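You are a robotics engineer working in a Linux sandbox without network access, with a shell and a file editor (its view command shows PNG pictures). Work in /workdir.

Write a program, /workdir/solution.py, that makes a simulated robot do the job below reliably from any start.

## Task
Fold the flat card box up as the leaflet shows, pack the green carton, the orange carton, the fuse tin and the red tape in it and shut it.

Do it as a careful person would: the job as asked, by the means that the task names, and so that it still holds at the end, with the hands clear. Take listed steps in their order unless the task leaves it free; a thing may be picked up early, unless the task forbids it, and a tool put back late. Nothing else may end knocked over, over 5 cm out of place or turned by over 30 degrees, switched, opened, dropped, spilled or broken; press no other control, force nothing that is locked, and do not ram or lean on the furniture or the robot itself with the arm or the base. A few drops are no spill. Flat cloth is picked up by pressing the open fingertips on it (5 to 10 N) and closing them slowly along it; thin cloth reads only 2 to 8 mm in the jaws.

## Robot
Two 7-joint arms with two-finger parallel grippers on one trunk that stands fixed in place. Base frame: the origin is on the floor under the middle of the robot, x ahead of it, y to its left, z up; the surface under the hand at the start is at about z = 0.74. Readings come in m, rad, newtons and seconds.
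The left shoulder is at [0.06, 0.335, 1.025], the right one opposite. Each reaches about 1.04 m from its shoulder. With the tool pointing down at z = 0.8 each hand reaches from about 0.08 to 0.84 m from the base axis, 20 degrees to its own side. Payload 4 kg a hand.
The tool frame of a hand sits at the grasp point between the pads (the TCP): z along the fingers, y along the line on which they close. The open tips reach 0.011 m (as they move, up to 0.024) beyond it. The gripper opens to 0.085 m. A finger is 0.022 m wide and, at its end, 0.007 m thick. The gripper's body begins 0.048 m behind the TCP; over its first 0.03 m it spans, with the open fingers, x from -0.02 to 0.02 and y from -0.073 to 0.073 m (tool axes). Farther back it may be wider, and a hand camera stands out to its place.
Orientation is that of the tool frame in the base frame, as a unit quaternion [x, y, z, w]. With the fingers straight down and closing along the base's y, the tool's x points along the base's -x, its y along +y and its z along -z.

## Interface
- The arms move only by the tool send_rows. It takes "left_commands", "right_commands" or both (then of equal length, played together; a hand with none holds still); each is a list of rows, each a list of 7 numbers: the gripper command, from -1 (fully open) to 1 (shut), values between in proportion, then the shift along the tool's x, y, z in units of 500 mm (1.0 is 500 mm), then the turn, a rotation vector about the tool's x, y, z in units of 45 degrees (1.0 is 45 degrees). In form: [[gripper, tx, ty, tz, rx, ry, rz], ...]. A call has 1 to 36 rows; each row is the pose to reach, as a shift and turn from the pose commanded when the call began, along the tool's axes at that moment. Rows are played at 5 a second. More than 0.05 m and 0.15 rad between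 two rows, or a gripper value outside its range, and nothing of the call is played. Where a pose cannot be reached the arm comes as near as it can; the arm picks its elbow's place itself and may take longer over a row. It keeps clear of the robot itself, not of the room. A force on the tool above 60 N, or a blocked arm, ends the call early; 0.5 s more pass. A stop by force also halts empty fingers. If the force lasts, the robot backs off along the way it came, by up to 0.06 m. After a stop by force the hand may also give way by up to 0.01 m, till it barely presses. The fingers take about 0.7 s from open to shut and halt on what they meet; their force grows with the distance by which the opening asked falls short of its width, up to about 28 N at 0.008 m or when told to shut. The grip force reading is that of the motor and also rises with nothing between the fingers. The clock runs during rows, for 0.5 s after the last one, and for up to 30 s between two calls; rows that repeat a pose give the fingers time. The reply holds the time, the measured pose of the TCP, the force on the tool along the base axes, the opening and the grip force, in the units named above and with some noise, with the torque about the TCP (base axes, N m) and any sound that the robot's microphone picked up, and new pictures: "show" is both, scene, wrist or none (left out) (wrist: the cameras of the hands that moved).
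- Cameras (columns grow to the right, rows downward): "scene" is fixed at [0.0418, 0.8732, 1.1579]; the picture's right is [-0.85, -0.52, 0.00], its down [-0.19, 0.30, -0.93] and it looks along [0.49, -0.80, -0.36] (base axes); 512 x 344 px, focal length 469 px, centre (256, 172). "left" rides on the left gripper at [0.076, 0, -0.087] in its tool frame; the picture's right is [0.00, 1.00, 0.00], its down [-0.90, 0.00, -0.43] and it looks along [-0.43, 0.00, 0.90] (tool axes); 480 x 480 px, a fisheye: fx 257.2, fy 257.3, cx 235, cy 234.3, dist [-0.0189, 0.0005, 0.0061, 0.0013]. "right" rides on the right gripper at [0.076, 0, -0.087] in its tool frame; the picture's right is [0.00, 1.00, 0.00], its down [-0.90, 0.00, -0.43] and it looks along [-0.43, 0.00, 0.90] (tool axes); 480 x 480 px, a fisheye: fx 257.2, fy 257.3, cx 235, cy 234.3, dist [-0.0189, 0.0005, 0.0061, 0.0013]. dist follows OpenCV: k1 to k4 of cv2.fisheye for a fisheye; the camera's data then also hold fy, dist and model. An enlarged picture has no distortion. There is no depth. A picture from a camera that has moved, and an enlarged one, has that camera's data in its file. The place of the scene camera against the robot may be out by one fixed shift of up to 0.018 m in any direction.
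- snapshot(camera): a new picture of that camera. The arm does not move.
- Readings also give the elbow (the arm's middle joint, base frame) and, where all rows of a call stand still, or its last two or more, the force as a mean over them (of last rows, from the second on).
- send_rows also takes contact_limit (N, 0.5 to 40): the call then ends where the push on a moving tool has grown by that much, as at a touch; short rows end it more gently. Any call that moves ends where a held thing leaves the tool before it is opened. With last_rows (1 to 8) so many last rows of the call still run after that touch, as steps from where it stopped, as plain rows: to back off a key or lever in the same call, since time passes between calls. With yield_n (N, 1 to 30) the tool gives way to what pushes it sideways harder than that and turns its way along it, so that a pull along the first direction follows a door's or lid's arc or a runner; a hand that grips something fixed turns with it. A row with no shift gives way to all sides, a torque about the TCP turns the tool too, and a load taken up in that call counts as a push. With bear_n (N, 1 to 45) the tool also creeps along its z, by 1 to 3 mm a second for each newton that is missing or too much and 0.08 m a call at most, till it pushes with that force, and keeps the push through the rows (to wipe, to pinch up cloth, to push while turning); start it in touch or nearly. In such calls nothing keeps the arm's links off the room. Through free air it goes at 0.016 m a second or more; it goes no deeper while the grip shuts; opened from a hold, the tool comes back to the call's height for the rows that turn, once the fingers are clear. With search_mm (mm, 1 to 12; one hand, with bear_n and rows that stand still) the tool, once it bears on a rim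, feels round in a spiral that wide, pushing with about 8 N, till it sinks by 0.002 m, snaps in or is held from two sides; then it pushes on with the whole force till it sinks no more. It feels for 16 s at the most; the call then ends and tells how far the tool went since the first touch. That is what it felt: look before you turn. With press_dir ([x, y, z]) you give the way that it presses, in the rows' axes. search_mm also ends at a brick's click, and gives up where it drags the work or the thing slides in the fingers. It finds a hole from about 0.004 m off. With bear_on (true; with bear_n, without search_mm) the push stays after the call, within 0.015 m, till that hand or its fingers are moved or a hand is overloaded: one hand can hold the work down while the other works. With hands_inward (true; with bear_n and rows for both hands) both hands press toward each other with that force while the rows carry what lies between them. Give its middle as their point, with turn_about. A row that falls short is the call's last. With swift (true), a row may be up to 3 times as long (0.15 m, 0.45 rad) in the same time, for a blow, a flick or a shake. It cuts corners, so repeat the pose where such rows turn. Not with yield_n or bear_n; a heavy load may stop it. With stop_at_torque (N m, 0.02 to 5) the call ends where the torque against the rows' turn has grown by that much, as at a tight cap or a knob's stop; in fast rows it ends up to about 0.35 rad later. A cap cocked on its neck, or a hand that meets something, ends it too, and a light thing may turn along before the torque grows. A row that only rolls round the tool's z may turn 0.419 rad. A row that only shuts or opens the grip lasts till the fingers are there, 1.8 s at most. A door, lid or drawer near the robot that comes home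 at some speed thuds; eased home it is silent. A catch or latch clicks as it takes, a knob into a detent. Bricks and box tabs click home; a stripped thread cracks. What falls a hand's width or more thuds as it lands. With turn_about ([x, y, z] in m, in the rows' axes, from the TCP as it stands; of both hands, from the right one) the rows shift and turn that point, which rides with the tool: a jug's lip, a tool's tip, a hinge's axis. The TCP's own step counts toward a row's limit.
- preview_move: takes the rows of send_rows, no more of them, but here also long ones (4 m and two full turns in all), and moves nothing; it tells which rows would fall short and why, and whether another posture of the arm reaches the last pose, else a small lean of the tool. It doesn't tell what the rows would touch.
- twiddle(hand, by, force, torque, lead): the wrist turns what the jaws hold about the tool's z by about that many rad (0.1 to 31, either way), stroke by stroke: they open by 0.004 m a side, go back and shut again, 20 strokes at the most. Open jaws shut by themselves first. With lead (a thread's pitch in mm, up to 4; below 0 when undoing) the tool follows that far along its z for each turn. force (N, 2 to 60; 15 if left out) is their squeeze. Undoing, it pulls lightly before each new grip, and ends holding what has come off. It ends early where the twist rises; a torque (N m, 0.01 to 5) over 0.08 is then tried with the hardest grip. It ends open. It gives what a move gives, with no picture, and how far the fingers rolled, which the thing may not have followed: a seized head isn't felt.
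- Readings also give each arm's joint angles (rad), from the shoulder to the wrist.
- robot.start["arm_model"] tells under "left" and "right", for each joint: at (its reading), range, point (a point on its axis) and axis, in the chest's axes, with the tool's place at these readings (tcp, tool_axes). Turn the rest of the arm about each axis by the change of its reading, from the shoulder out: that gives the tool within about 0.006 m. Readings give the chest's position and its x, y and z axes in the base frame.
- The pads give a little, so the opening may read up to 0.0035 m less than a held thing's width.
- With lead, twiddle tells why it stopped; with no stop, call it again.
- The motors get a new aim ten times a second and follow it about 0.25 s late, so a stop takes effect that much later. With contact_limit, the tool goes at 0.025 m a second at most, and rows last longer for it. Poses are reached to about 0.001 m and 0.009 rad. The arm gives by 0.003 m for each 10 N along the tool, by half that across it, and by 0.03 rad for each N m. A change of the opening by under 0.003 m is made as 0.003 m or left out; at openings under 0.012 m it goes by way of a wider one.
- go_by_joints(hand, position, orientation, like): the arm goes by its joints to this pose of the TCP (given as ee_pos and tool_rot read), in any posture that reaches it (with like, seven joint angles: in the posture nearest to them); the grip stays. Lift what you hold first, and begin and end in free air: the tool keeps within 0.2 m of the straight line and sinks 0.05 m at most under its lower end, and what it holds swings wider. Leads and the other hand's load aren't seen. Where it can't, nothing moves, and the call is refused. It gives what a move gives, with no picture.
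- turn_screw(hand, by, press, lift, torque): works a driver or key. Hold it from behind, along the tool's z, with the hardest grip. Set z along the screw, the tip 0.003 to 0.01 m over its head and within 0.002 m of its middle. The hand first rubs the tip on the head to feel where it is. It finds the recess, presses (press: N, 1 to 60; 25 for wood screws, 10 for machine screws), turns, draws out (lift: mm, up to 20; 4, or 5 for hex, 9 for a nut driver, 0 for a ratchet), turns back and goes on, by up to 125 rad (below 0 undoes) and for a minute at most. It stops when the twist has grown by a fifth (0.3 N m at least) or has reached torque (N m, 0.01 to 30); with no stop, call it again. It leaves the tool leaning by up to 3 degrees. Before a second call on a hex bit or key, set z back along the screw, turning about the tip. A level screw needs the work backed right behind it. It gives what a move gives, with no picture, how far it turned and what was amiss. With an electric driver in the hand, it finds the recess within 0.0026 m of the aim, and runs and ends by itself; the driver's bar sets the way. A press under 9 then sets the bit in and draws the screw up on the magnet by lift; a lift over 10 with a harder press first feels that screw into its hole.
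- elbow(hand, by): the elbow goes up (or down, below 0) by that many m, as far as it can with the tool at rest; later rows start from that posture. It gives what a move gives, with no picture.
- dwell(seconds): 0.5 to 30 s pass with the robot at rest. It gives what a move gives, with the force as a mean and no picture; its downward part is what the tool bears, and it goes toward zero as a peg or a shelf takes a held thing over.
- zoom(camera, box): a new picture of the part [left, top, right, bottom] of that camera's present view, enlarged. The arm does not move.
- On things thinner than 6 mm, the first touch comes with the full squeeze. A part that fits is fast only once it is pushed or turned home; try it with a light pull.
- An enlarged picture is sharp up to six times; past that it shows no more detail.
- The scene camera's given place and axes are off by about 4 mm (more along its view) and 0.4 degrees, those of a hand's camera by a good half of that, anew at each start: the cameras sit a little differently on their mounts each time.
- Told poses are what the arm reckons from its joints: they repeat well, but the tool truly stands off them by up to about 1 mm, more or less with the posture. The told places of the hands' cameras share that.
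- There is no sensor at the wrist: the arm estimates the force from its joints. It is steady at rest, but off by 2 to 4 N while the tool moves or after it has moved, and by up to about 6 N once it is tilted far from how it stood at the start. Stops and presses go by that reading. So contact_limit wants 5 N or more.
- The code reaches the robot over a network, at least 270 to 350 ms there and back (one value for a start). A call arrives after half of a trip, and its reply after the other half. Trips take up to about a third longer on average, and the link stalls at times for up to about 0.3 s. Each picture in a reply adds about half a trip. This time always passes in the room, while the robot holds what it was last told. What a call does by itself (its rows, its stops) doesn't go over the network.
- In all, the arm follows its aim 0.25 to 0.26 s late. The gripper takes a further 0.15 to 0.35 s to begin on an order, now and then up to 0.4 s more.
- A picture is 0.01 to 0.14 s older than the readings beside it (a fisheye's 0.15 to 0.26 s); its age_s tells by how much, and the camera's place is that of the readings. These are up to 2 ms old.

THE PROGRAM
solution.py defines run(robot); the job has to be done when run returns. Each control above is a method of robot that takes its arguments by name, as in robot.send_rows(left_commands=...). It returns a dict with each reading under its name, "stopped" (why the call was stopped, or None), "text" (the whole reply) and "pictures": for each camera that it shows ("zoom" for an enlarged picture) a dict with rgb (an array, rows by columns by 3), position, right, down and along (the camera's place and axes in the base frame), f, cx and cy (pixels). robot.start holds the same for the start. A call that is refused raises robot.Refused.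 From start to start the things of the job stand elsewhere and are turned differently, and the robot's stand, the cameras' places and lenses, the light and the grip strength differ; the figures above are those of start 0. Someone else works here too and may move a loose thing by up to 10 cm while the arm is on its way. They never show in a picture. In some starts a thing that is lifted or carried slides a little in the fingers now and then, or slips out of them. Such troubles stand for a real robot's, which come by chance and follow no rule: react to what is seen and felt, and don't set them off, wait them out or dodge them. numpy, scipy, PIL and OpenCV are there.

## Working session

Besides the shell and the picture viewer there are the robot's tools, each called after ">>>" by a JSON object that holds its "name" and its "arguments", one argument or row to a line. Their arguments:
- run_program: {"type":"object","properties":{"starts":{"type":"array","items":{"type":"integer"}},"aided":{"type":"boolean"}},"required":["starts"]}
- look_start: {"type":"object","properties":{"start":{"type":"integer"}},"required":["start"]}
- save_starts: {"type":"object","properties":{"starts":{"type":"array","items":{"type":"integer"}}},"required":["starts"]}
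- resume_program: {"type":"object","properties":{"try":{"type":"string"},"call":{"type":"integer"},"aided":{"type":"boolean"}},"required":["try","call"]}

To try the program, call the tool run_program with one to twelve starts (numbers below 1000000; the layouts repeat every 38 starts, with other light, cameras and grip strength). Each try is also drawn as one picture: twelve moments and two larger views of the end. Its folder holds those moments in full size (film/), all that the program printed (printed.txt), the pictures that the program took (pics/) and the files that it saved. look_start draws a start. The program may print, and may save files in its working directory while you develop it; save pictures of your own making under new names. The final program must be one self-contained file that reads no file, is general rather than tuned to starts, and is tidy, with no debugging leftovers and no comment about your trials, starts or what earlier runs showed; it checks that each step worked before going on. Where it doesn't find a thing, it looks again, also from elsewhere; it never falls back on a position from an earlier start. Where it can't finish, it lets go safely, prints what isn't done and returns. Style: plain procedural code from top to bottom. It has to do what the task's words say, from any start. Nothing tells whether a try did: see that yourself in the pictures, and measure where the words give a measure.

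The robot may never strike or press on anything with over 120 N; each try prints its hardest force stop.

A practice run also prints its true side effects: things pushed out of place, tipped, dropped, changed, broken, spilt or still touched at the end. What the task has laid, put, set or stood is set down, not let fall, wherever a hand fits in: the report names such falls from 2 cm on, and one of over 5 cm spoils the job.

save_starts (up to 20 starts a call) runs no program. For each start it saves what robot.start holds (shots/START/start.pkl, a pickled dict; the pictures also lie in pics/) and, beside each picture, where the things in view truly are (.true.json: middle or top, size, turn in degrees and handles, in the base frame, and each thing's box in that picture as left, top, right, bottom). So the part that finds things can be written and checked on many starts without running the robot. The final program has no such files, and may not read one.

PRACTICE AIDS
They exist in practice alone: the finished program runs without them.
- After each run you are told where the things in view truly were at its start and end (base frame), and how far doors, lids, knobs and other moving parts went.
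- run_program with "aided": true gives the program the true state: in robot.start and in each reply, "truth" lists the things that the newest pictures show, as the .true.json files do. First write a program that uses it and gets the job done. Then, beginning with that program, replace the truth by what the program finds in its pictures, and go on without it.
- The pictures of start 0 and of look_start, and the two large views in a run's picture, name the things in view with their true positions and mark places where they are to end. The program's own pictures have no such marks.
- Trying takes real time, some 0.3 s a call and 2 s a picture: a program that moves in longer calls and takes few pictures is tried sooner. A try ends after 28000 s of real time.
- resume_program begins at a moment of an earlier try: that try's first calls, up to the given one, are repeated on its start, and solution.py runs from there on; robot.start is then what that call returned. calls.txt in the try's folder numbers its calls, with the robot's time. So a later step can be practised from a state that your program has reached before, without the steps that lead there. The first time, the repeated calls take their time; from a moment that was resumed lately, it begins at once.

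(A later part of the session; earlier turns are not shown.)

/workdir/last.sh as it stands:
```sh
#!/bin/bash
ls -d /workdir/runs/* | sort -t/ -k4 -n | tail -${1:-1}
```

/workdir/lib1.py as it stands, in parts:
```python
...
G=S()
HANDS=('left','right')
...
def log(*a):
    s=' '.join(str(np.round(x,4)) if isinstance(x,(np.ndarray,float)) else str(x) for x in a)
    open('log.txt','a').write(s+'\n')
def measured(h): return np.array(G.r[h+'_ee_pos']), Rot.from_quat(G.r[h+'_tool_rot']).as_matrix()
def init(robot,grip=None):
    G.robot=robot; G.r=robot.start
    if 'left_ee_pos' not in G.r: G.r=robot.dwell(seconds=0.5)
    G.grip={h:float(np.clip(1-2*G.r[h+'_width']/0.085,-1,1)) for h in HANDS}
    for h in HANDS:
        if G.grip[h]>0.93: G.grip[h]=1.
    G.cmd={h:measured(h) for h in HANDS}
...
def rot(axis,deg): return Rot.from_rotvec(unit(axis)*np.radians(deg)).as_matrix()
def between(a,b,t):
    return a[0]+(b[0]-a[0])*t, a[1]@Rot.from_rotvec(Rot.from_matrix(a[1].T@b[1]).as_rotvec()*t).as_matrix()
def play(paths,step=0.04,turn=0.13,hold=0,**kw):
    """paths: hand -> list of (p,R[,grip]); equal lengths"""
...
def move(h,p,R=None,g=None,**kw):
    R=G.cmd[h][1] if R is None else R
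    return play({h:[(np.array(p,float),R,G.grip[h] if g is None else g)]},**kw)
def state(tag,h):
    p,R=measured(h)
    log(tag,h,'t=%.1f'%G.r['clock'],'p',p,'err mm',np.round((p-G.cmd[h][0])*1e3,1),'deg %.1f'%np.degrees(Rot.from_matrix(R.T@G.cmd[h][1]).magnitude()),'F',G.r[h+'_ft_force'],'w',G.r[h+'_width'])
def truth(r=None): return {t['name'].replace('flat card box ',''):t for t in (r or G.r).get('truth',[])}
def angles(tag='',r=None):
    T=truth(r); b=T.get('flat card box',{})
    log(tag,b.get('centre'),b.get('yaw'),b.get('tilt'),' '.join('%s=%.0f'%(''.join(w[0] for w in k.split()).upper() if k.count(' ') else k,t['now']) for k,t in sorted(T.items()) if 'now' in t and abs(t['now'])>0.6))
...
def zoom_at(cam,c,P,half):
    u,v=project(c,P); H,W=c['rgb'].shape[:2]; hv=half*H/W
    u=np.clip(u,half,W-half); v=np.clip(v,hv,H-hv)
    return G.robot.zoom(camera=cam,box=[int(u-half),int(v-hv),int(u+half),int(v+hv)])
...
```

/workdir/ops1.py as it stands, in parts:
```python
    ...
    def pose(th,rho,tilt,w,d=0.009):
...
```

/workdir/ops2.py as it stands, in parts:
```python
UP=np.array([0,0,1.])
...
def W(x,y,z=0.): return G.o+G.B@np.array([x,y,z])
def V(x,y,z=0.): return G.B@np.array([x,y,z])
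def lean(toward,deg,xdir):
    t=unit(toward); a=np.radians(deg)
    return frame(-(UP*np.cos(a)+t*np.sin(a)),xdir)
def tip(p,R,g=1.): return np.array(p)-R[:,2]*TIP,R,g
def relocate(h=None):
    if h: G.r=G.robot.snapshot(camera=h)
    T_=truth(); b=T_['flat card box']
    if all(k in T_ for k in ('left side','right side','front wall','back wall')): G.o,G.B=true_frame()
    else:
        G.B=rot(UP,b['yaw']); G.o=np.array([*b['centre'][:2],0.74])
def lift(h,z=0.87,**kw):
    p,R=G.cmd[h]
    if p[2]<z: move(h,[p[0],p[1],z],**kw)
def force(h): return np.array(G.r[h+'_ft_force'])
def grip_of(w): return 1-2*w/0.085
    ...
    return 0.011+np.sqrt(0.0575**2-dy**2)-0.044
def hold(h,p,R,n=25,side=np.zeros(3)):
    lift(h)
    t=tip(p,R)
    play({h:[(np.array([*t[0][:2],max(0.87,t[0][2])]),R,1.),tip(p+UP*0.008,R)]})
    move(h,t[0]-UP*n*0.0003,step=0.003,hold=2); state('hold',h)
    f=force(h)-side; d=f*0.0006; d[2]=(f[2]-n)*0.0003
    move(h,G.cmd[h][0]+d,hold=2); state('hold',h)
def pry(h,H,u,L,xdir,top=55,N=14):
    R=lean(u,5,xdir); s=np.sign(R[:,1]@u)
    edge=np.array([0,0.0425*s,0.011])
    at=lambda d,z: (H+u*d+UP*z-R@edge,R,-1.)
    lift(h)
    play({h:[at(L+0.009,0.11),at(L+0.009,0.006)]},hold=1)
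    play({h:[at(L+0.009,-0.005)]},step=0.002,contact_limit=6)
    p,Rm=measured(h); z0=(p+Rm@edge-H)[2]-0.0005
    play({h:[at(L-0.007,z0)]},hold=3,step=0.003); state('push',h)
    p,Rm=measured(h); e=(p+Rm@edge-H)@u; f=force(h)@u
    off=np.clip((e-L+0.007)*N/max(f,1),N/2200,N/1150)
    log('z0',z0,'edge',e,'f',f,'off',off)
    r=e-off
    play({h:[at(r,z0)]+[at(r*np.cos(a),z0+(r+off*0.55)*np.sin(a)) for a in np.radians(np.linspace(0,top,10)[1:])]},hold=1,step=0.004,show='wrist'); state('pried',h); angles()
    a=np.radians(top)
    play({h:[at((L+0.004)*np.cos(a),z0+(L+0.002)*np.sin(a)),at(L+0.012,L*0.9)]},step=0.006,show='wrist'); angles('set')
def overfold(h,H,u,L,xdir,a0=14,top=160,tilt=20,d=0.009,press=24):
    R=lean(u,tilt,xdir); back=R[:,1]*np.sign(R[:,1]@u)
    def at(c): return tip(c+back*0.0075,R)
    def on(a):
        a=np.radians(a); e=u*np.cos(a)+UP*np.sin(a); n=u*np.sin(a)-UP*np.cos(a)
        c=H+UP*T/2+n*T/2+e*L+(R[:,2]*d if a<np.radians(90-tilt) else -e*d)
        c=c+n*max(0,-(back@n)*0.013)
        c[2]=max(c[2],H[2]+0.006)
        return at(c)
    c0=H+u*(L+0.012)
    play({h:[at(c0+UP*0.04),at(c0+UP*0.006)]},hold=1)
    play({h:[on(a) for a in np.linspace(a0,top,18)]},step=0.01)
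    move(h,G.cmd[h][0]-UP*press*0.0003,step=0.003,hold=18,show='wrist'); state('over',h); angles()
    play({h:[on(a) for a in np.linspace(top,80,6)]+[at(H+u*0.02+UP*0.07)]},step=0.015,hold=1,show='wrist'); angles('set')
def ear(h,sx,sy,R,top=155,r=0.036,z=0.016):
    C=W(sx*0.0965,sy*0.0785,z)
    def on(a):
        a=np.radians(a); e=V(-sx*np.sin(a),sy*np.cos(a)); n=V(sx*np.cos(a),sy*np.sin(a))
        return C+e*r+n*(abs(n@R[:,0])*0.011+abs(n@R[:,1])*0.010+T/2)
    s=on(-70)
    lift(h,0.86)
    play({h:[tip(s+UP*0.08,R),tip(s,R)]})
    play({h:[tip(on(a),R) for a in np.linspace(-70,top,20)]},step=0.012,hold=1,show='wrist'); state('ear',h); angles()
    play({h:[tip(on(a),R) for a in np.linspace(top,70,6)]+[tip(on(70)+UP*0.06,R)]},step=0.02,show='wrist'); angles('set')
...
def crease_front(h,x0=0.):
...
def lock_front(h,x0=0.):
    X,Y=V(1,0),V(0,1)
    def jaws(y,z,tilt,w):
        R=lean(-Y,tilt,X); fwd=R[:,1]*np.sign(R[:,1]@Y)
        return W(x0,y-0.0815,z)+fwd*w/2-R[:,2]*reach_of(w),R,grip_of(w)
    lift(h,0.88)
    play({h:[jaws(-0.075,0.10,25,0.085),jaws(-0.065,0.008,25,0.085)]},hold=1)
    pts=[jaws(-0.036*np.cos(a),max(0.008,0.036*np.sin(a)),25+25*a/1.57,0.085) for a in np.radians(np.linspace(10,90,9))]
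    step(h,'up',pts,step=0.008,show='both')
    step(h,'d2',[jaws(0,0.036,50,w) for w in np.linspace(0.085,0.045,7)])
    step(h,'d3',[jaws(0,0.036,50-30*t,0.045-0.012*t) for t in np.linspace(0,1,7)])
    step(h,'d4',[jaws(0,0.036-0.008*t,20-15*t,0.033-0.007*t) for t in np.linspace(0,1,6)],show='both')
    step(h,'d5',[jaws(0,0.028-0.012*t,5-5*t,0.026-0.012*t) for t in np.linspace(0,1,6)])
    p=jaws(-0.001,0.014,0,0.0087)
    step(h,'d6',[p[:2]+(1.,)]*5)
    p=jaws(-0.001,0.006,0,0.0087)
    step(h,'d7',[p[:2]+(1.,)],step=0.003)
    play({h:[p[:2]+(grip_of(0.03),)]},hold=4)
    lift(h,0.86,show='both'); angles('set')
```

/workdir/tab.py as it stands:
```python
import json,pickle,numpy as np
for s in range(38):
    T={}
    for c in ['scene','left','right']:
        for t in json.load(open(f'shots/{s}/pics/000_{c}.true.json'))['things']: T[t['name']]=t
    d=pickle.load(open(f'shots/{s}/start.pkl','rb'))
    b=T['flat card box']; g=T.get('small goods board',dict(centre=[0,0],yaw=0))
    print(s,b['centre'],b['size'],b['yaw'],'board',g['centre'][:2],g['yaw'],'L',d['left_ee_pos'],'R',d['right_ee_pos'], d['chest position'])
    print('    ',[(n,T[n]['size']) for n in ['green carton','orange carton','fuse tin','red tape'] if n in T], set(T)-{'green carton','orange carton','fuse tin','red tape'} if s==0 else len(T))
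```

>>> {"name": "run_program", "arguments": {
  "starts": [8],
  "aided": true
}}

```text
start 8: the program ran to its end; ended at 204 s after 79 calls; force stops 0; side effects: spares is still touched; picture: runs/022_start8/film.png
truly, at the start (base frame, m): flat card box middle [0.524, 0.063, 0.741], turned -93.0 degrees; green carton middle [0.407, -0.323, 0.765], turned -88.0 degrees; flat card box inside top [0.525, 0.063, 0.743], turned -93.0 degrees; orange carton middle [0.323, -0.325, 0.763], turned -88.0 degrees; fuse tin middle [0.404, -0.206, 0.761], turned -178.0 degrees; red tape middle [0.32, -0.208, 0.76], turned -178.0 degrees; flat card box inner wall middle [0.368, 0.07, 0.741], turned to 0.0 degrees (shut 90.0, open 0.0); flat card box wall top middle [0.393, 0.069, 0.741], turned to -0.0 degrees (shut 90.0, open 0.0); flat card box front wall middle [0.419, 0.068, 0.741], turned to -0.0 degrees (shut 90.0, open 0.0); flat card box right front ear middle [0.411, -0.051, 0.741], turned to -0.0 degrees (shut 90.0, open 0.0); small goods board middle [0.363, -0.262, 0.745], turned -178.0 degrees; flat card box left front ear middle [0.422, 0.187, 0.741], turned to -0.0 degrees (shut 90.0, open 0.0); flat card box right side middle [0.518, -0.056, 0.741], turned to 0.0 degrees (shut 90.0, open 0.0); flat card box left side middle [0.529, 0.182, 0.741], turned to 0.0 degrees (shut 90.0, open 0.0); flat card box back wall middle [0.628, 0.058, 0.741], turned to -0.0 degrees (shut 90.0, open 0.0); flat card box right back ear middle [0.622, -0.06, 0.741], turned to 0.0 degrees (shut 90.0, open 0.0)
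truly, at the end (base frame, m): flat card box middle [0.524, 0.051, 0.741], turned -92.0 degrees; green carton middle [0.407, -0.323, 0.765], turned -88.0 degrees; flat card box inside top [0.526, 0.051, 0.743], turned -92.0 degrees; orange carton middle [0.323, -0.325, 0.763], turned -88.0 degrees; fuse tin middle [0.404, -0.206, 0.761], turned -178.0 degrees; red tape middle [0.32, -0.208, 0.76], turned -178.0 degrees; flat card box back wall middle [0.628, 0.047, 0.741], turned to 0.0 degrees (shut 90.0, open 0.0); flat card box left side middle [0.529, 0.17, 0.742], turned to 0.8 degrees (shut 90.0, open 0.0); flat card box left back ear middle [0.633, 0.166, 0.742], turned to 0.0 degrees (shut 90.0, open 0.0); flat card box front wall middle [0.42, 0.056, 0.741], turned to -0.0 degrees (shut 90.0, open 0.0); flat card box wall top middle [0.394, 0.057, 0.742], turned to 0.0 degrees (shut 90.0, open 0.0); flat card box inner wall middle [0.369, 0.058, 0.742], turned to 0.0 degrees (shut 90.0, open 0.0); flat card box right side middle [0.519, -0.068, 0.742], turned to 0.0 degrees (shut 90.0, open 0.0); flat card box right front ear middle [0.412, -0.063, 0.742], turned to -0.0 degrees (shut 90.0, open 0.0); flat card box left front ear middle [0.423, 0.175, 0.742], turned to -0.0 degrees (shut 90.0, open 0.0); flat card box lid middle [0.727, 0.042, 0.741], turned to -0.0 degrees (shut 90.0, open 0.0)
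truly, parts that move: flat card box inner wall turns from 90 (shut) to 0 (open) degrees: 0 at the start, 0 to 0 on the way, 0 at the end; flat card box wall top turns from 90 (shut) to 0 (open) degrees: -0 at the start, -0 to -0 on the way, 0 at the end; flat card box front wall turns from 90 (shut) to 0 (open) degrees: -0 at the start, -0 to -0 on the way, -0 at the end; flat card box right front ear turns from 90 (shut) to 0 (open) degrees: -0 at the start, -0 to -0 on the way, -0 at the end; flat card box left front ear turns from 90 (shut) to 0 (open) degrees: -0 at the start, -0 to -0 on the way, -0 at the end; flat card box right side turns from 90 (shut) to 0 (open) degrees: 0 at the start, 0 to 0 on the way, 0 at the end; flat card box left side turns from 90 (shut) to 0 (open) degrees: 0 at the start, 0 to 0.8 on the way, 0.8 at the end; flat card box back wall turns from 90 (shut) to 0 (open) degrees: -0 at the start, -0 to -0 on the way, 0 at the end
```

```bash
cd /workdir && cat $(./last.sh)/log.txt | grep -v -e stopped | cut -c1-200; ls $(./last.sh)/pics/*.png | xargs -n1 basename | tail -16| tr '\n' ' '
```

```text
hold right t=8.2 p [0.5221 0.0246 0.7656] err mm [ 0.4 -0.2  7.8] deg 0.3 F [-4.0, -3.0, 13.8] w 0.0
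hold right t=9.7 p [0.5221 0.0245 0.7655] err mm [ 2.7 -0.3 11.1] deg 0.7 F [-0.6, -2.7, 16.7] w 0.0
push left t=16.5 p [0.5288 0.1593 0.7545] err mm [0.8 3.3 0.3] deg 0.4 F [1.5, 4.5, 4.1] w 0.0855
z0 -0.0004 edge 0.0414 f 4.5667 off 0.0105
pried left t=19.8 p [0.5271 0.136  0.7841] err mm [ 0.1  0.2 -0.2] deg 0.3 F [1.7, 1.1, -0.4] w 0.0853
 [0.524, 0.051, 0.741] -92.0 0 LS=1
set [0.524, 0.051, 0.741] -92.0 0 LS=1
over left t=34.2 p [0.5265 0.1289 0.7675] err mm [-0.2 -0.2 -0.2] deg 0.2 F [-0.2, 1.9, 0.2] w 0.0
 [0.524, 0.051, 0.741] -92.0 0 LS=1
set [0.524, 0.051, 0.741] -92.0 0 LS=1
hold left t=46.6 p [0.5252 0.0894 0.7656] err mm [-0.1  0.2  7.8] deg 0.4 F [-2.8, 2.6, 16.0] w 0.0
hold left t=48.0 p [0.5251 0.0893 0.7655] err mm [ 1.5  0.4 10.4] deg 0.6 F [-2.2, 4.6, 21.6] w 0.0
push right t=55.1 p [ 0.5231 -0.0426  0.7694] err mm [ 3.  -0.5 10.4] deg 0.5 F [-0.1, 0.3, 0.4] w 0.0853
z0 0.0044 edge 0.0383 f -0.2949 off 0.0064
pried right t=58.3 p [ 0.5236 -0.0238  0.7981] err mm [ 2.5 -1.4 10.1] deg 0.5 F [-0.3, 0.1, 0.5] w 0.0853
 [0.524, 0.051, 0.741] -92.0 0 LS=1
set [0.524, 0.051, 0.741] -92.0 0 LS=1
over right t=72.8 p [ 0.5226 -0.0285  0.7779] err mm [ 2.1 -0.7 10.2] deg 0.7 F [-0.2, 0.5, -0.4] w 0.0
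 [0.524, 0.05, 0.741] -92.0 0 LS=1
set [0.524, 0.05, 0.741] -92.0 0 LS=1
ear right t=83.9 p [ 0.4713 -0.0206  0.7898] err mm [ 2.8 -0.6 10.3] deg 0.7 F [-0.2, 0.4, -0.7] w 0.0
 [0.524, 0.05, 0.741] -92.0 0 LS=1
set [0.524, 0.05, 0.741] -92.0 0 LS=1
ear right t=95.8 p [ 0.5752 -0.0252  0.7906] err mm [ 2.5 -0.7 11.1] deg 0.8 F [0.4, 2.1, 0.5] w 0.0
 [0.524, 0.05, 0.741] -92.0 0 LS=1
set [0.524, 0.05, 0.741] -92.0 0 LS=1
hold right t=109.1 p [0.5253 0.0119 0.7685] err mm [ 2.7 -0.2 10.7] deg 0.6 F [-0.3, 1.3, 0.2] w 0.0
hold right t=110.6 p [0.5264 0.0133 0.766 ] err mm [ 3.9 -1.4 15.7] deg 0.8 F [-1.1, -1.8, 8.9] w 0.0
ear left t=117.7 p [0.4755 0.1258 0.7788] err mm [ 0.2  0.6 -0.7] deg 0.1 F [2.7, 1.4, -0.2] w 0.0
 [0.524, 0.052, 0.741] -92.0 0 LS=1
set [0.524, 0.052, 0.741] -92.0 0 LS=1
ear left t=129.2 p [0.5794 0.1212 0.7801] err mm [-0.1  0.4  0.6] deg 0.2 F [0.5, -0.7, -2.0] w 0.0
 [0.524, 0.052, 0.741] -92.0 0 LS=1
set [0.524, 0.052, 0.741] -92.0 0 LS=1
hold left t=142.4 p [0.5648 0.0872 0.767 ] err mm [0.3 0.  9.2] deg 0.6 F [-3.0, 2.9, 16.5] w 0.0
hold left t=143.9 p [0.5646 0.0873 0.7669] err mm [ 3.1 -1.7 11.7] deg 1.2 F [0.3, 1.5, 17.3] w 0.0
push right t=151.6 p [0.3975 0.0563 0.7698] err mm [ 3.1 -0.7 10.5] deg 0.6 F [0.1, 1.9, -1.0] w 0.0853
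z0 0.0047 edge 0.0382 f -0.0088 off 0.0059
pried right t=155.1 p [0.4206 0.0549 0.7989] err mm [ 3.4 -1.  10.5] deg 0.7 F [0.5, 1.3, -0.1] w 0.0853
 [0.524, 0.051, 0.741] -92.0 0 LS=1
set [0.524, 0.051, 0.741] -92.0 0 LS=1
lift right t=165.3 p [0.3887 0.0564 0.8193] err mm [ 2.9 -0.9 10.1] deg 0.7 F [-0.2, 0.3, 0.5] w 0.0
 [0.524, 0.051, 0.741] -92.0 0 LS=1
deep right t=167.2 p [0.3834 0.0565 0.8099] err mm [ 2.4 -1.  10.3] deg 0.7 F [0.3, 1.0, 1.1] w 0.0
 [0.524, 0.051, 0.741] -92.0 0 LS=1
mid right t=171.0 p [0.4328 0.0542 0.8277] err mm [ 2.8 -1.3 10.1] deg 0.4 F [0.2, 0.8, 1.7] w 0.0
 [0.524, 0.051, 0.741] -92.0 0 LS=1
roll right t=173.2 p [0.4347 0.0543 0.8103] err mm [ 2.4 -1.1 10.3] deg 0.7 F [-0.8, 0.7, -0.6] w 0.0
 [0.524, 0.051, 0.741] -92.0 0 LS=1
back right t=176.3 p [0.3554 0.0571 0.8307] err mm [ 2.3 -1.6 10.4] deg 0.7 F [0.5, 0.9, -0.3] w 0.0
 [0.524, 0.051, 0.741] -92.0 0 LS=1
   > right hand out of reach, approached as far as the arm can: row 8 (row 8: the arm would meet the robot's body; short by 0.005 m and 0.035 rad)
up right t=182.2 p [0.4462 0.0536 0.8098] err mm [-15.2  -0.5  -5.8] deg 12.8 F [-0.4, 2.5, 0.2] w 0.0853
 [0.524, 0.051, 0.741] -92.0 0 LS=1
d2 right t=186.9 p [0.4236 0.0548 0.8058] err mm [-16.6  -0.2  -1.5] deg 12.9 F [0.7, 0.6, 0.1] w 0.0452
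 [0.524, 0.051, 0.741] -92.0 0 LS=1
d3 right t=189.5 p [0.432  0.0547 0.8003] err mm [-18.1   0.1  -3.4] deg 12.9 F [0.4, 1.0, 0.2] w 0.0332
 [0.524, 0.051, 0.741] -92.0 0 LS=1
d4 right t=192.0 p [0.4336 0.0549 0.7886] err mm [-19.8   0.4  -4.5] deg 12.9 F [-0.3, -0.7, -0.5] w 0.026
 [0.524, 0.051, 0.741] -92.0 0 LS=1
d5 right t=195.1 p [0.4271 0.0552 0.7778] err mm [-22.5   0.6  -2.7] deg 12.7 F [-0.1, 0.4, 1.0] w 0.0132
 [0.524, 0.051, 0.741] -92.0 0 LS=1
d6 right t=197.3 p [0.4227 0.0552 0.7763] err mm [-23.2   0.4  -2.2] deg 12.9 F [-0.6, 1.2, 0.4] w 0.0
 [0.524, 0.051, 0.741] -92.0 0 LS=1
d7 right t=199.2 p [0.4209 0.0557 0.769 ] err mm [-25.    0.9  -1.5] deg 12.9 F [0.2, 1.1, 1.1] w 0.0
 [0.524, 0.051, 0.741] -92.0 0 LS=1
set [0.524, 0.051, 0.741] -92.0 0 LS=1
088_right.png 089_right.png 090_right.png 091_right.png 095_right.png 095_scene.png 096_right.png 097_right.png 098_right.png 098_scene.png 099_right.png 100_right.png 101_right.png 103_right.png 103_scene.png 104_zoom.png 
```

```bash
cd /workdir
python3 - <<'EOF'
import pickle,numpy as np
s=pickle.load(open('shots/8/start.pkl','rb'))
np.set_printoptions(precision=3,suppress=True)
m=s['arm_model']
for h in ('left','right'):
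    print(h, {k:v for k,v in m[h].items() if k!='joints'} if isinstance(m[h],dict) else type(m[h]))
    for j in m[h]['joints']: print('  ',j)
print([k for k in s])
EOF
python3 tab.py | head -45
```

```text
left {'at': [0.6086, 0.29339, -0.16738, 1.53886, 0.04974, 1.31353, 2.36003], 'range': [[-3.05433, 3.05433], [-2.19911, 2.19911], [-3.05433, 3.05433], [0.03491, 2.53073], [-3.05433, 3.05433], [-2.04204, 2.04204], [-3.05433, 3.05433]], 'point': [[0.06, 0.33, -0.1284], [0.0631, 0.3344, 0.0], [0.1166, 0.3049, 0.2014], [0.1621, 0.2655, 0.4031], [0.3007, 0.1189, 0.3504], [0.3733, 0.0466, 0.3235], [0.3732, 0.0465, 0.156]], 'axis': [[0.0, 0.0, -1.0], [0.5717, 0.8205, 0.0], [0.2372, -0.1653, 0.9573], [0.6946, 0.7178, -0.0482], [0.6864, -0.6813, -0.2543], [0.7044, 0.7098, -0.0001], [0.0, -0.0001, -1.0]], 'slides': [False, False, False, False, False, False, False], 'tcp': [0.3732, 0.0465, 0.014], 'tool_axes': [[-1.0, 0.0001, 0.0], [0.0001, 1.0, -0.0001], [0.0, -0.0001, -1.0]]}
0 [0.536, 0.192, 0.741] [0.193, 0.163, 0.003] -12.0 board [0.473, -0.218] 146.0 L [0.4418, 0.1256, 1.0699] R [0.4679, -0.2771, 1.0201] [0.0001, 0.0001, 1.025]
     [('green carton', [0.066, 0.038, 0.028]), ('orange carton', [0.06, 0.04, 0.024]), ('fuse tin', [0.045, 0.045, 0.02]), ('red tape', [0.052, 0.052, 0.019])] {'flat card box', 'flat card box left front ear', 'flat card box left back ear', 'flat card box wall top', 'flat card box left side', 'flat card box inner wall', 'flat card box right side', 'flat card box right front ear', 'flat card box front wall', 'small goods board', 'flat card box back wall', 'flat card box inside'}
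1 [0.507, -0.042, 0.741] [0.193, 0.163, 0.003] -90.0 board [0.431, -0.303] -84.0 L [0.3765, 0.0011, 1.0421] R [0.4334, -0.4461, 1.0443] [0.0001, 0.0001, 1.0246]
     [('green carton', [0.066, 0.038, 0.028]), ('orange carton', [0.06, 0.04, 0.024]), ('fuse tin', [0.045, 0.045, 0.02]), ('red tape', [0.052, 0.052, 0.019])] 16
2 [0.487, 0.085, 0.741] [0.193, 0.163, 0.003] 47.0 board [0, 0] 0 L [0.4575, 0.0497, 0.9756] R [0.4933, -0.3005, 1.0417] [-0.0, 0.0001, 1.0248]
     [('green carton', [0.066, 0.038, 0.028]), ('orange carton', [0.06, 0.04, 0.024]), ('fuse tin', [0.045, 0.045, 0.02]), ('red tape', [0.052, 0.052, 0.019])] 16
3 [0.519, 0.143, 0.741] [0.193, 0.163, 0.003] -116.0 board [0, 0] 0 L [0.5183, 0.1633, 1.024] R [0.5079, -0.3449, 1.0787] [-0.0001, 0.0, 1.0247]
     [('green carton', [0.066, 0.038, 0.028]), ('orange carton', [0.06, 0.04, 0.024]), ('fuse tin', [0.045, 0.045, 0.02]), ('red tape', [0.052, 0.052, 0.019])] 16
4 [0.39, 0.139, 0.741] [0.193, 0.163, 0.003] -46.0 board [0, 0] 0 L [0.3758, 0.0187, 0.9917] R [0.4138, -0.4657, 1.0838] [0.0002, -0.0001, 1.0247]
     [('green carton', [0.066, 0.038, 0.028]), ('orange carton', [0.06, 0.04, 0.024]), ('fuse tin', [0.045, 0.045, 0.02]), ('red tape', [0.052, 0.052, 0.019])] 16
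5 [0.622, 0.171, 0.741] [0.193, 0.163, 0.003] -20.0 board [0.573, -0.239] -126.0 L [0.5303, 0.1199, 1.0226] R [0.4729, -0.2697, 1.0013] [0.0001, 0.0, 1.0247]
     [('green carton', [0.066, 0.038, 0.028]), ('orange carton', [0.06, 0.04, 0.024]), ('fuse tin', [0.045, 0.045, 0.02]), ('red tape', [0.052, 0.052, 0.019])] 16
6 [0.624, 0.157, 0.741] [0.193, 0.163, 0.003] -1.0 board [0.575, -0.155] -79.0 L [0.449, 0.0988, 1.0571] R [0.5398, -0.3195, 0.992] [0.0001, 0.0001, 1.0248]
     [('green carton', [0.066, 0.038, 0.028]), ('orange carton', [0.06, 0.04, 0.024]), ('fuse tin', [0.045, 0.045, 0.02]), ('red tape', [0.052, 0.052, 0.019])] 16
7 [0.497, 0.106, 0.741] [0.193, 0.163, 0.003] -22.0 board [0.419, -0.221] 53.0 L [0.4516, 0.0862, 1.0356] R [0.4663, -0.2789, 1.0721] [0.0, 0.0001, 1.0247]
     [('green carton', [0.066, 0.038, 0.028]), ('orange carton', [0.06, 0.04, 0.024]), ('fuse tin', [0.045, 0.045, 0.02]), ('red tape', [0.052, 0.052, 0.019])] 16
8 [0.524, 0.063, 0.741] [0.193, 0.163, 0.003] -93.0 board [0.363, -0.262] -178.0 L [0.3733, 0.0468, 1.0388] R [0.4884, -0.3745, 1.0227] [-0.0001, -0.0, 1.0249]
     [('green carton', [0.066, 0.038, 0.028]), ('orange carton', [0.06, 0.04, 0.024]), ('fuse tin', [0.045, 0.045, 0.02]), ('red tape', [0.052, 0.052, 0.019])] 16
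9 [0.423, 0.152, 0.741] [0.193, 0.163, 0.003] -100.0 board [0.389, -0.249] 38.0 L [0.3756, 0.0187, 1.0208] R [0.4716, -0.3993, 1.0477] [-0.0001, -0.0001, 1.0248]
     [('green carton', [0.066, 0.038, 0.028]), ('orange carton', [0.06, 0.04, 0.024]), ('fuse tin', [0.045, 0.045, 0.02]), ('red tape', [0.052, 0.052, 0.019])] 16
10 [0.431, 0.107, 0.741] [0.193, 0.163, 0.003] 38.0 board [0.367, -0.321] -162.0 L [0.5433, 0.0089, 1.0835] R [0.4298, -0.4168, 1.07] [0.0, -0.0, 1.025]
     [('green carton', [0.066, 0.038, 0.028]), ('orange carton', [0.06, 0.04, 0.024]), ('fuse tin', [0.045, 0.045, 0.02]), ('red tape', [0.052, 0.052, 0.019])] 16
11 [0.407, 0.136, 0.741] [0.193, 0.163, 0.003] 14.0 board [0.374, -0.22] -46.0 L [0.4369, 0.1415, 1.0466] R [0.4806, -0.2531, 1.0312] [0.0001, -0.0001, 1.0249]
     [('green carton', [0.066, 0.038, 0.028]), ('orange carton', [0.06, 0.04, 0.024]), ('fuse tin', [0.045, 0.045, 0.02]), ('red tape', [0.052, 0.052, 0.019])] 16
12 [0.401, 0.157, 0.741] [0.193, 0.163, 0.003] -83.0 board [0.376, -0.226] 115.0 L [0.4491, 0.0982, 1.079] R [0.4588, -0.3983, 1.0324] [0.0001, 0.0001, 1.0249]
     [('green carton', [0.066, 0.038, 0.028]), ('orange carton', [0.06, 0.04, 0.024]), ('fuse tin', [0.045, 0.045, 0.02]), ('red tape', [0.052, 0.052, 0.019])] 16
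13 [0.443, 0.097, 0.741] [0.193, 0.163, 0.003] -125.0 board [0.363, -0.17] -101.0 L [0.4528, 0.0808, 1.0548] R [0.4671, -0.2779, 1.0288] [-0.0, 0.0, 1.0247]
     [('green carton', [0.066, 0.038, 0.028]), ('orange carton', [0.06, 0.04, 0.024]), ('fuse tin', [0.045, 0.045, 0.02]), ('red tape', [0.052, 0.052, 0.019])] 16
14 [0.478, 0.076, 0.741] [0.193, 0.163, 0.003] -63.0 board [0.458, -0.269] -162.0 L [0.3758, 0.0286, 1.019] R [0.5126, -0.3611, 0.9925] [-0.0001, -0.0001, 1.0246]
     [('green carton', [0.066, 0.038, 0.028]), ('orange carton', [0.06, 0.04, 0.024]), ('fuse tin', [0.045, 0.045, 0.02]), ('red tape', [0.052, 0.052, 0.019])] 16
15 [0.519, 0.113, 0.741] [0.193, 0.163, 0.003] -101.0 board [0.433, -0.288] -42.0 L [0.5349, 0.0939, 1.0203] R [0.502, -0.3753, 0.995] [0.0, -0.0002, 1.0247]
     [('green carton', [0.066, 0.038, 0.028]), ('orange carton', [0.06, 0.04, 0.024]), ('fuse tin', [0.045, 0.045, 0.02]), ('red tape', [0.052, 0.052, 0.019])] 16
16 [0.438, 0.123, 0.741] [0.193, 0.163, 0.003] 20.0 board [0.396, -0.216] -86.0 L [0.4411, 0.1302, 1.0397] R [0.5213, -0.2687, 0.9943] [-0.0, 0.0003, 1.0248]
     [('green carton', [0.066, 0.038, 0.028]), ('orange carton', [0.06, 0.04, 0.024]), ('fuse tin', [0.045, 0.045, 0.02]), ('red tape', [0.052, 0.052, 0.019])] 16
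17 [0.372, 0.089, 0.741] [0.193, 0.163, 0.003] 11.0 board [0.381, -0.295] 177.0 L [0.3754, 0.0186, 1.0057] R [0.3157, -0.3348, 1.0402] [0.0003, 0.0001, 1.0248]
     [('green carton', [0.066, 0.038, 0.028]), ('orange carton', [0.06, 0.04, 0.024]), ('fuse tin', [0.045, 0.045, 0.02]), ('red tape', [0.052, 0.052, 0.019])] 16
18 [0.454, 0.13, 0.741] [0.193, 0.163, 0.003] 1.0 board [0.396, -0.186] 173.0 L [0.5343, 0.1002, 1.007] R [0.4761, -0.2627, 1.0063] [-0.0001, -0.0, 1.0249]
     [('green carton', [0.066, 0.038, 0.028]), ('orange carton', [0.06, 0.04, 0.024]), ('fuse tin', [0.045, 0.045, 0.02]), ('red tape', [0.052, 0.052, 0.019])] 16
19 [0.499, 0.085, 0.741] [0.193, 0.163, 0.003] -6.0 board [0.504, -0.337] 86.0 L [0.3747, 0.0353, 1.0297] R [0.4904, -0.3903, 1.0634] [0.0001, -0.0001, 1.0249]
     [('green carton', [0.066, 0.038, 0.028]), ('orange carton', [0.06, 0.04, 0.024]), ('fuse tin', [0.045, 0.045, 0.02]), ('red tape', [0.052, 0.052, 0.019])] 16
20 [0.432, 0.115, 0.741] [0.193, 0.163, 0.003] 5.0 board [0.365, -0.217] -46.0 L [0.4489, 0.1016, 1.0616] R [0.475, -0.2634, 1.0073] [0.0001, -0.0, 1.0248]
     [('green carton', [0.066, 0.038, 0.028]), ('orange carton', [0.06, 0.04, 0.024]), ('fuse tin', [0.045, 0.045, 0.02]), ('red tape', [0.052, 0.052, 0.019])] 16
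21 [0.546, -0.002, 0.741] [0.193, 0.163, 0.003] -66.0 board [0.464, -0.359] 43.0 L [0.3756, -0.0229, 1.0394] R [0.5174, -0.4778, 1.0389] [0.0001, -0.0, 1.0249]
     [('green carton', [0.066, 0.038, 0.028]), ('orange carton', [0.06, 0.04, 0.024]), ('fuse tin', [0.045, 0.045, 0.02]), ('red tape', [0.052, 0.052, 0.019])] 16
22 [0.371, 0.208, 0.741] [0.193, 0.163, 0.003] -79.0 board [0.394, -0.162] -88.0 L [0.508, 0.1926, 0.9917] R [0.4975, -0.2189, 0.9758] [-0.0001, -0.0001, 1.0247]Traceback (most recent call last):
  File "<stdin>", line 7, in <module>
KeyError: 'joints'
```

```bash
cd /workdir
python3 - <<'EOF'
s=open('ops2.py').read()
a=s.index('def lift('); b=s.index('def force(')
s=s[:a]+'''def sync(h):
    p,R=measured(h); c=G.cmd[h]
    if np.linalg.norm(p-c[0])>0.0015 or Rot.from_matrix(R.T@c[1]).magnitude()>0.015: G.cmd[h]=p,R
def lift(h,z=0.87,**kw):
    p,R=G.cmd[h]
    if p[2]<z-0.003: move(h,[p[0],p[1],z],hold=1,**kw); sync(h)
def azim(R): return (np.degrees(np.arctan2(R[1,0],R[0,0]))-135)%360+135
def travel(goals,z=0.87):
    """hand->(p,R,g): up, across (turning the allowed way round), stays up"""
    for h in goals: lift(h,z)
    paths={}
    for h,(p,R,g) in goals.items():
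        p0,R0=G.cmd[h]; d=azim(R)-azim(R0); p1=np.array([p[0],p[1],max(p[2],z)])
        paths[h]=[(p0+(p1-p0)*t,rot(UP,d*t)@between((p0,R0),(p1,rot(UP,-d)@R),t)[1],g) for t in (1/3,2/3,1)]
    play(paths,turn=0.14)
SHOULDER={'left':np.array([0.06,0.335,1.025]),'right':np.array([0.06,-0.335,1.025])}
def stretch(h,pose): return np.linalg.norm(pose[0]-pose[1][:,2]*0.31-SHOULDER[h])
'''+s[b:]
a=s.index('def hold('); b=s.index('def pry(')
s=s[:a]+'''def hold(h,p,R,n=25,side=np.zeros(3)):
    travel({h:tip(p,R)})
    play({h:[tip(p+UP*0.006,R)]})
    move(h,G.cmd[h][0],hold=7,bear_n=n,bear_on=True,press_dir=list(R.T@-UP))
    f=force(h)-side; f[2]=0
    move(h,G.cmd[h][0]+f*0.0006,hold=3,bear_n=n,bear_on=True,press_dir=list(R.T@-UP)); state('hold',h)
def drag(o1,yaw1):
    yaw0=np.degrees(np.arctan2(G.B[1,0],G.B[0,0])); o0=G.o.copy(); d=yaw1-yaw0
    side={'left':1,'right':-1}
    def at(h,t,z):
        R=lean([-0.5,side[h],0],12,rot(UP,{'left':200,'right':225}[h])@[1,0,0])
        return tip(o0+(o1-o0)*t+rot(UP,d*(t-0.5))@np.array([0,0.1*side[h],z]),R)
    travel({h:at(h,0,0.01) for h in HANDS})
    play({h:[at(h,0,T+0.005)] for h in HANDS})
    play({h:[at(h,0,T+0.005)]*6+[at(h,t,T+0.005) for t in np.linspace(0,1,17)[1:]] for h in HANDS},hold=2,bear_n=9)
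    for h in HANDS: state('drag',h)
    play({h:[(G.cmd[h][0]+UP*0.11,G.cmd[h][1])] for h in HANDS},hold=1,show='wrist')
    for h in HANDS: sync(h)
    angles('dragged'); relocate()
'''+s[b:]
s=s.replace("""    lift(h)
    play({h:[at(L+0.009,0.11),at(L+0.009,0.006)]},hold=1)""","""    travel({h:at(L+0.009,0.1)})
    play({h:[at(L+0.009,0.006)]},hold=1)""")
a=s.index('def overfold('); b=s.index('def ear(')
s=s[:a]+'''def overfold(h,H,u,L,xdir,a0=18,top=155,tilt=20,d=0.011,press=24):
    while stretch(h,tip(H+u*(L+0.02),lean(u,tilt,xdir)))>0.705: tilt-=1
    log('tilt',tilt)
    R=lean(u,tilt,xdir); back=R[:,1]*np.sign(R[:,1]@u)
    def at(c): return tip(c+back*0.0065,R)
    def on(a):
        a=np.radians(a); e=u*np.cos(a)+UP*np.sin(a); n=u*np.sin(a)-UP*np.cos(a)
        c=H+UP*T/2+n*T/2+e*L+(R[:,2]*d if a<np.radians(90-tilt) else -e*d)
        c=c+n*max(0,-(back@n)*0.013)
        c[2]=max(c[2],H[2]+0.005)
        return at(c)
    c0=H+u*(L+0.012)
    play({h:[at(c0+UP*0.04),at(c0+UP*0.005)]},hold=1)
    play({h:[on(a) for a in np.linspace(a0,top,18)]},step=0.01)
    move(h,G.cmd[h][0],hold=20,bear_n=press,press_dir=list(R.T@-UP),show='wrist'); state('over',h); angles()
    G.cmd[h]=(G.cmd[h][0]-UP*press*0.0004,G.cmd[h][1])
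    play({h:[on(a) for a in np.linspace(top,80,6)]+[at(H+u*0.02+UP*0.07)]},step=0.015,hold=1,show='wrist'); sync(h); angles('set')
'''+s[b:]
s=s.replace("""    lift(h,0.86)
    play({h:[tip(s+UP*0.08,R),tip(s,R)]})""","""    travel({h:tip(s,R)},0.85)
    play({h:[tip(s,R)]})""")
s=s.replace("""    lift(h,0.88)
    play({h:[jaws(-0.075,0.10,25,0.085),""","""    lift(h,0.86)
    play({h:[jaws(-0.075,0.10,25,0.085),""")
s+='''
class Stop(Exception): pass
def need(name,lo):
    t=truth().get(name)
    if t and t['now']<lo: raise Stop(name)
'''
open('ops2.py','w').write(s)
EOF
cat > prog.py <<'EOF'
def job(robot):
    sc=robot.start['pictures']['scene']
    relocate()
    goal=np.array([0.52,0.11,0.74])
    yaw=np.degrees(np.arctan2(G.B[1,0],G.B[0,0])); n=int(np.ceil(abs(yaw)/70))
    for i in range(n):
        yaw=np.degrees(np.arctan2(G.B[1,0],G.B[0,0]))
        drag(goal if i==n-1 else np.array([min(G.o[0],0.52),0.13,0.74]),yaw-yaw/(n-i))
    X,Y=V(1,0),V(0,1)
    XD={'left':Y,'right':-Y}
    def swap(h,o,sx):
        travel({h:tip(W(sx*0.14,-0.0,0.12),lean(sx*X,5,XD[h])),o:tip(W(-sx*0.03,0,0.1),lean(-sx*X,20,XD[o]))})
        hold(o,W(-sx*0.03,0,T),lean(-sx*X,20,XD[o]),side=sx*X*-3)
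    for h,o,sx in (('right','left',-1),('left','right',1)):
        swap(h,o,sx)
        nm=('left','right')[sx>0]+' side'
        pry(h,W(sx*0.0965,0),sx*X,0.045,XD[h],top=55); need(nm,8)
        relocate()
        overfold(h,W(sx*0.0965,0),sx*X,0.045,XD[h]); need(nm,70)
        relocate()
    for h,o,sx in (('left','right',1),('right','left',-1)):
        if sx<0: swap(h,o,sx)
        for sy in (-1,1): ear(h,sx,sy,lean(sx*X,0 if sx>0 else 8,XD[h]))
        relocate()
    travel({'right':tip(W(0,-0.15,0.12),lean(-Y,5,X)),'left':tip(W(0,0.035,0.1),lean(Y,20,Y))})
    hold('left',W(0,0.035,T),lean(Y,20,Y),side=Y*2)
    relocate('left')
    pry('right',W(0,-0.1295),-Y,0.0483,X,top=55,N=13)
    relocate()
    crease_front('right')
    relocate()
    lock_front('right')
    zoom_at('scene',sc,W(0,0,0.02),100)
def run(robot):
    init(robot)
    try: job(robot)
    except Stop as e: log('STOP',e)
EOF
cat lib1.py ops2.py prog.py > solution.py
```

```text
(no output)
```

>>> {"name": "run_program", "arguments": {
  "starts": [8],
  "aided": true
}}

```text
start 8: the program ran to its end; ended at 68 s after 21 calls; force stops 0; side effects: none; picture: runs/023_start8/film.png
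truly, at the start (base frame, m): flat card box middle [0.524, 0.063, 0.741], turned -93.0 degrees; green carton middle [0.407, -0.323, 0.765], turned -88.0 degrees; flat card box inside top [0.525, 0.063, 0.743], turned -93.0 degrees; orange carton middle [0.323, -0.325, 0.763], turned -88.0 degrees; fuse tin middle [0.404, -0.206, 0.761], turned -178.0 degrees; red tape middle [0.32, -0.208, 0.76], turned -178.0 degrees; flat card box inner wall middle [0.368, 0.07, 0.741], turned to 0.0 degrees (shut 90.0, open 0.0); flat card box wall top middle [0.393, 0.069, 0.741], turned to -0.0 degrees (shut 90.0, open 0.0); flat card box front wall middle [0.419, 0.068, 0.741], turned to -0.0 degrees (shut 90.0, open 0.0); flat card box right front ear middle [0.411, -0.051, 0.741], turned to -0.0 degrees (shut 90.0, open 0.0); small goods board middle [0.363, -0.262, 0.745], turned -178.0 degrees; flat card box left front ear middle [0.422, 0.187, 0.741], turned to -0.0 degrees (shut 90.0, open 0.0); flat card box right side middle [0.518, -0.056, 0.741], turned to 0.0 degrees (shut 90.0, open 0.0); flat card box left side middle [0.529, 0.182, 0.741], turned to 0.0 degrees (shut 90.0, open 0.0); flat card box back wall middle [0.628, 0.058, 0.741], turned to -0.0 degrees (shut 90.0, open 0.0); flat card box right back ear middle [0.622, -0.06, 0.741], turned to 0.0 degrees (shut 90.0, open 0.0)
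truly, at the end (base frame, m): flat card box middle [0.478, 0.128, 0.742], turned -35.0 degrees; green carton middle [0.407, -0.323, 0.765], turned -88.0 degrees; flat card box inside top [0.479, 0.13, 0.743], turned -35.0 degrees; orange carton middle [0.323, -0.325, 0.763], turned -88.0 degrees; fuse tin middle [0.404, -0.206, 0.761], turned -178.0 degrees; red tape middle [0.32, -0.208, 0.76], turned -178.0 degrees; flat card box right side middle [0.575, 0.06, 0.742], turned to 0.0 degrees (shut 90.0, open 0.0); flat card box left side middle [0.381, 0.197, 0.742], turned to 0.0 degrees (shut 90.0, open 0.0); flat card box front wall middle [0.418, 0.043, 0.742], turned to 0.0 degrees (shut 90.0, open 0.0); flat card box right front ear middle [0.514, -0.028, 0.742], turned to 0.1 degrees (shut 90.0, open 0.0); flat card box back wall middle [0.538, 0.214, 0.742], turned to -0.0 degrees (shut 90.0, open 0.0); flat card box wall top middle [0.403, 0.022, 0.742], turned to 0.0 degrees (shut 90.0, open 0.0); flat card box left front ear middle [0.319, 0.109, 0.742], turned to 0.0 degrees (shut 90.0, open 0.0); flat card box inner wall middle [0.389, 0.001, 0.742], turned to 0.0 degrees (shut 90.0, open 0.0); flat card box left back ear middle [0.44, 0.281, 0.742], turned to 0.0 degrees (shut 90.0, open 0.0); flat card box right back ear middle [0.635, 0.145, 0.742], turned to 0.1 degrees (shut 90.0, open 0.0)
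truly, parts that move: flat card box inner wall turns from 90 (shut) to 0 (open) degrees: 0 at the start, 0 to 0 on the way, 0 at the end; flat card box wall top turns from 90 (shut) to 0 (open) degrees: -0 at the start, -0 to -0 on the way, 0 at the end; flat card box front wall turns from 90 (shut) to 0 (open) degrees: -0 at the start, -0 to 0.1 on the way, 0 at the end; flat card box right front ear turns from 90 (shut) to 0 (open) degrees: -0 at the start, -0 to 0.1 on the way, 0.1 at the end; flat card box left front ear turns from 90 (shut) to 0 (open) degrees: -0 at the start, -0 to -0 on the way, 0 at the end; flat card box right side turns from 90 (shut) to 0 (open) degrees: 0 at the start, 0 to 0 on the way, 0 at the end; flat card box left side turns from 90 (shut) to 0 (open) degrees: 0 at the start, 0 to 0 on the way, 0 at the end; flat card box back wall turns from 90 (shut) to 0 (open) degrees: -0 at the start, -0 to -0 on the way, -0 at the end
```

```bash
cd /workdir && cat $(./last.sh)/log.txt | grep -v -e stopped | cut -c1-200; ls $(./last.sh)/pics/*.png | xargs -n1 basename | tail -16| tr '\n' ' '
```

```text
drag left t=10.4 p [0.4856 0.2224 0.7664] err mm [0. 0. 0.] deg 0.0 F [7.5, -0.6, 10.8] w 0.0
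drag right t=10.4 p [0.5572 0.0338 0.768 ] err mm [0. 0. 0.] deg 0.0 F [-3.4, -1.1, 6.9] w 0.0
dragged [0.516, 0.121, 0.742] -63.0 0 
drag left t=21.3 p [0.4715 0.1987 0.7665] err mm [0. 0. 0.] deg 0.0 F [6.4, 3.5, 8.8] w 0.0
drag right t=21.3 p [0.5709 0.0217 0.7681] err mm [0. 0. 0.] deg 0.0 F [-2.2, -1.7, 7.4] w 0.0
dragged [0.497, 0.108, 0.742] -32.0 0 
   > left hand out of reach, approached as far as the arm can: row 5 (row 5: the arm would meet the other arm; short by 0.004 m and 0.122 rad)
   > left hand out of reach, approached as far as the arm can: row 3 (row 3: the arm would meet the other arm; short by 0.01 m and 0.0 rad)
hold left t=34.6 p [0.4573 0.131  0.7965] err mm [0. 0. 0.] deg 0.0 F [-20.2, 1.5, 24.3] w 0.0
   > right hand out of reach, approached as far as the arm can: row 1 (row 1: the arm would meet the other arm; short by 0.022 m and 0.035 rad)
   > the right forearm leant on something, up to 60 N | hardest press of base, trunk or arm so far: 63 N
   > the left forearm leant on something, up to 111 N | hardest press of base, trunk or arm so far: 107 N
   > right hand out of reach, approached as far as the arm can: row 19 (row 19: the arm would meet the other arm; short by 0.004 m and 0.0 rad) | hardest press of base, trunk or arm so far: 107 N
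   > right hand out of reach, approached as far as the arm can: row 2 (row 2: the arm would meet the other arm; short by 0.006 m and 0.0 rad) | hardest press of base, trunk or arm so far: 107 N
push right t=47.5 p [0.5074 0.0634 0.8036] err mm [ 89.6 -94.6  -2.4] deg 9.2 F [22.5, -17.6, -1.3] w 0.0844
z0 0.0513 edge -0.0876 f -28.4209 off 0.0064
   > hardest press of base, trunk or arm so far: 107 N
   > hardest press of base, trunk or arm so far: 107 N
pried right t=61.4 p [0.5719 0.015  0.7496] err mm [ 76.4 -93.9  17.7] deg 7.8 F [3.8, -16.6, 36.4] w 0.0848
 [0.498, 0.109, 0.741] -32.0 0 
   > right hand out of reach, approached as far as the arm can: row 28 (row 28: the arm would meet the other arm; short by 0.008 m and 0.0 rad) | hardest press of base, trunk or arm so far: 107 N
set [0.478, 0.128, 0.742] -35.0 0 
STOP left side
000_left.png 000_right.png 000_scene.png 005_left.png 005_right.png 011_left.png 011_right.png 028_right.png 030_right.png 
```

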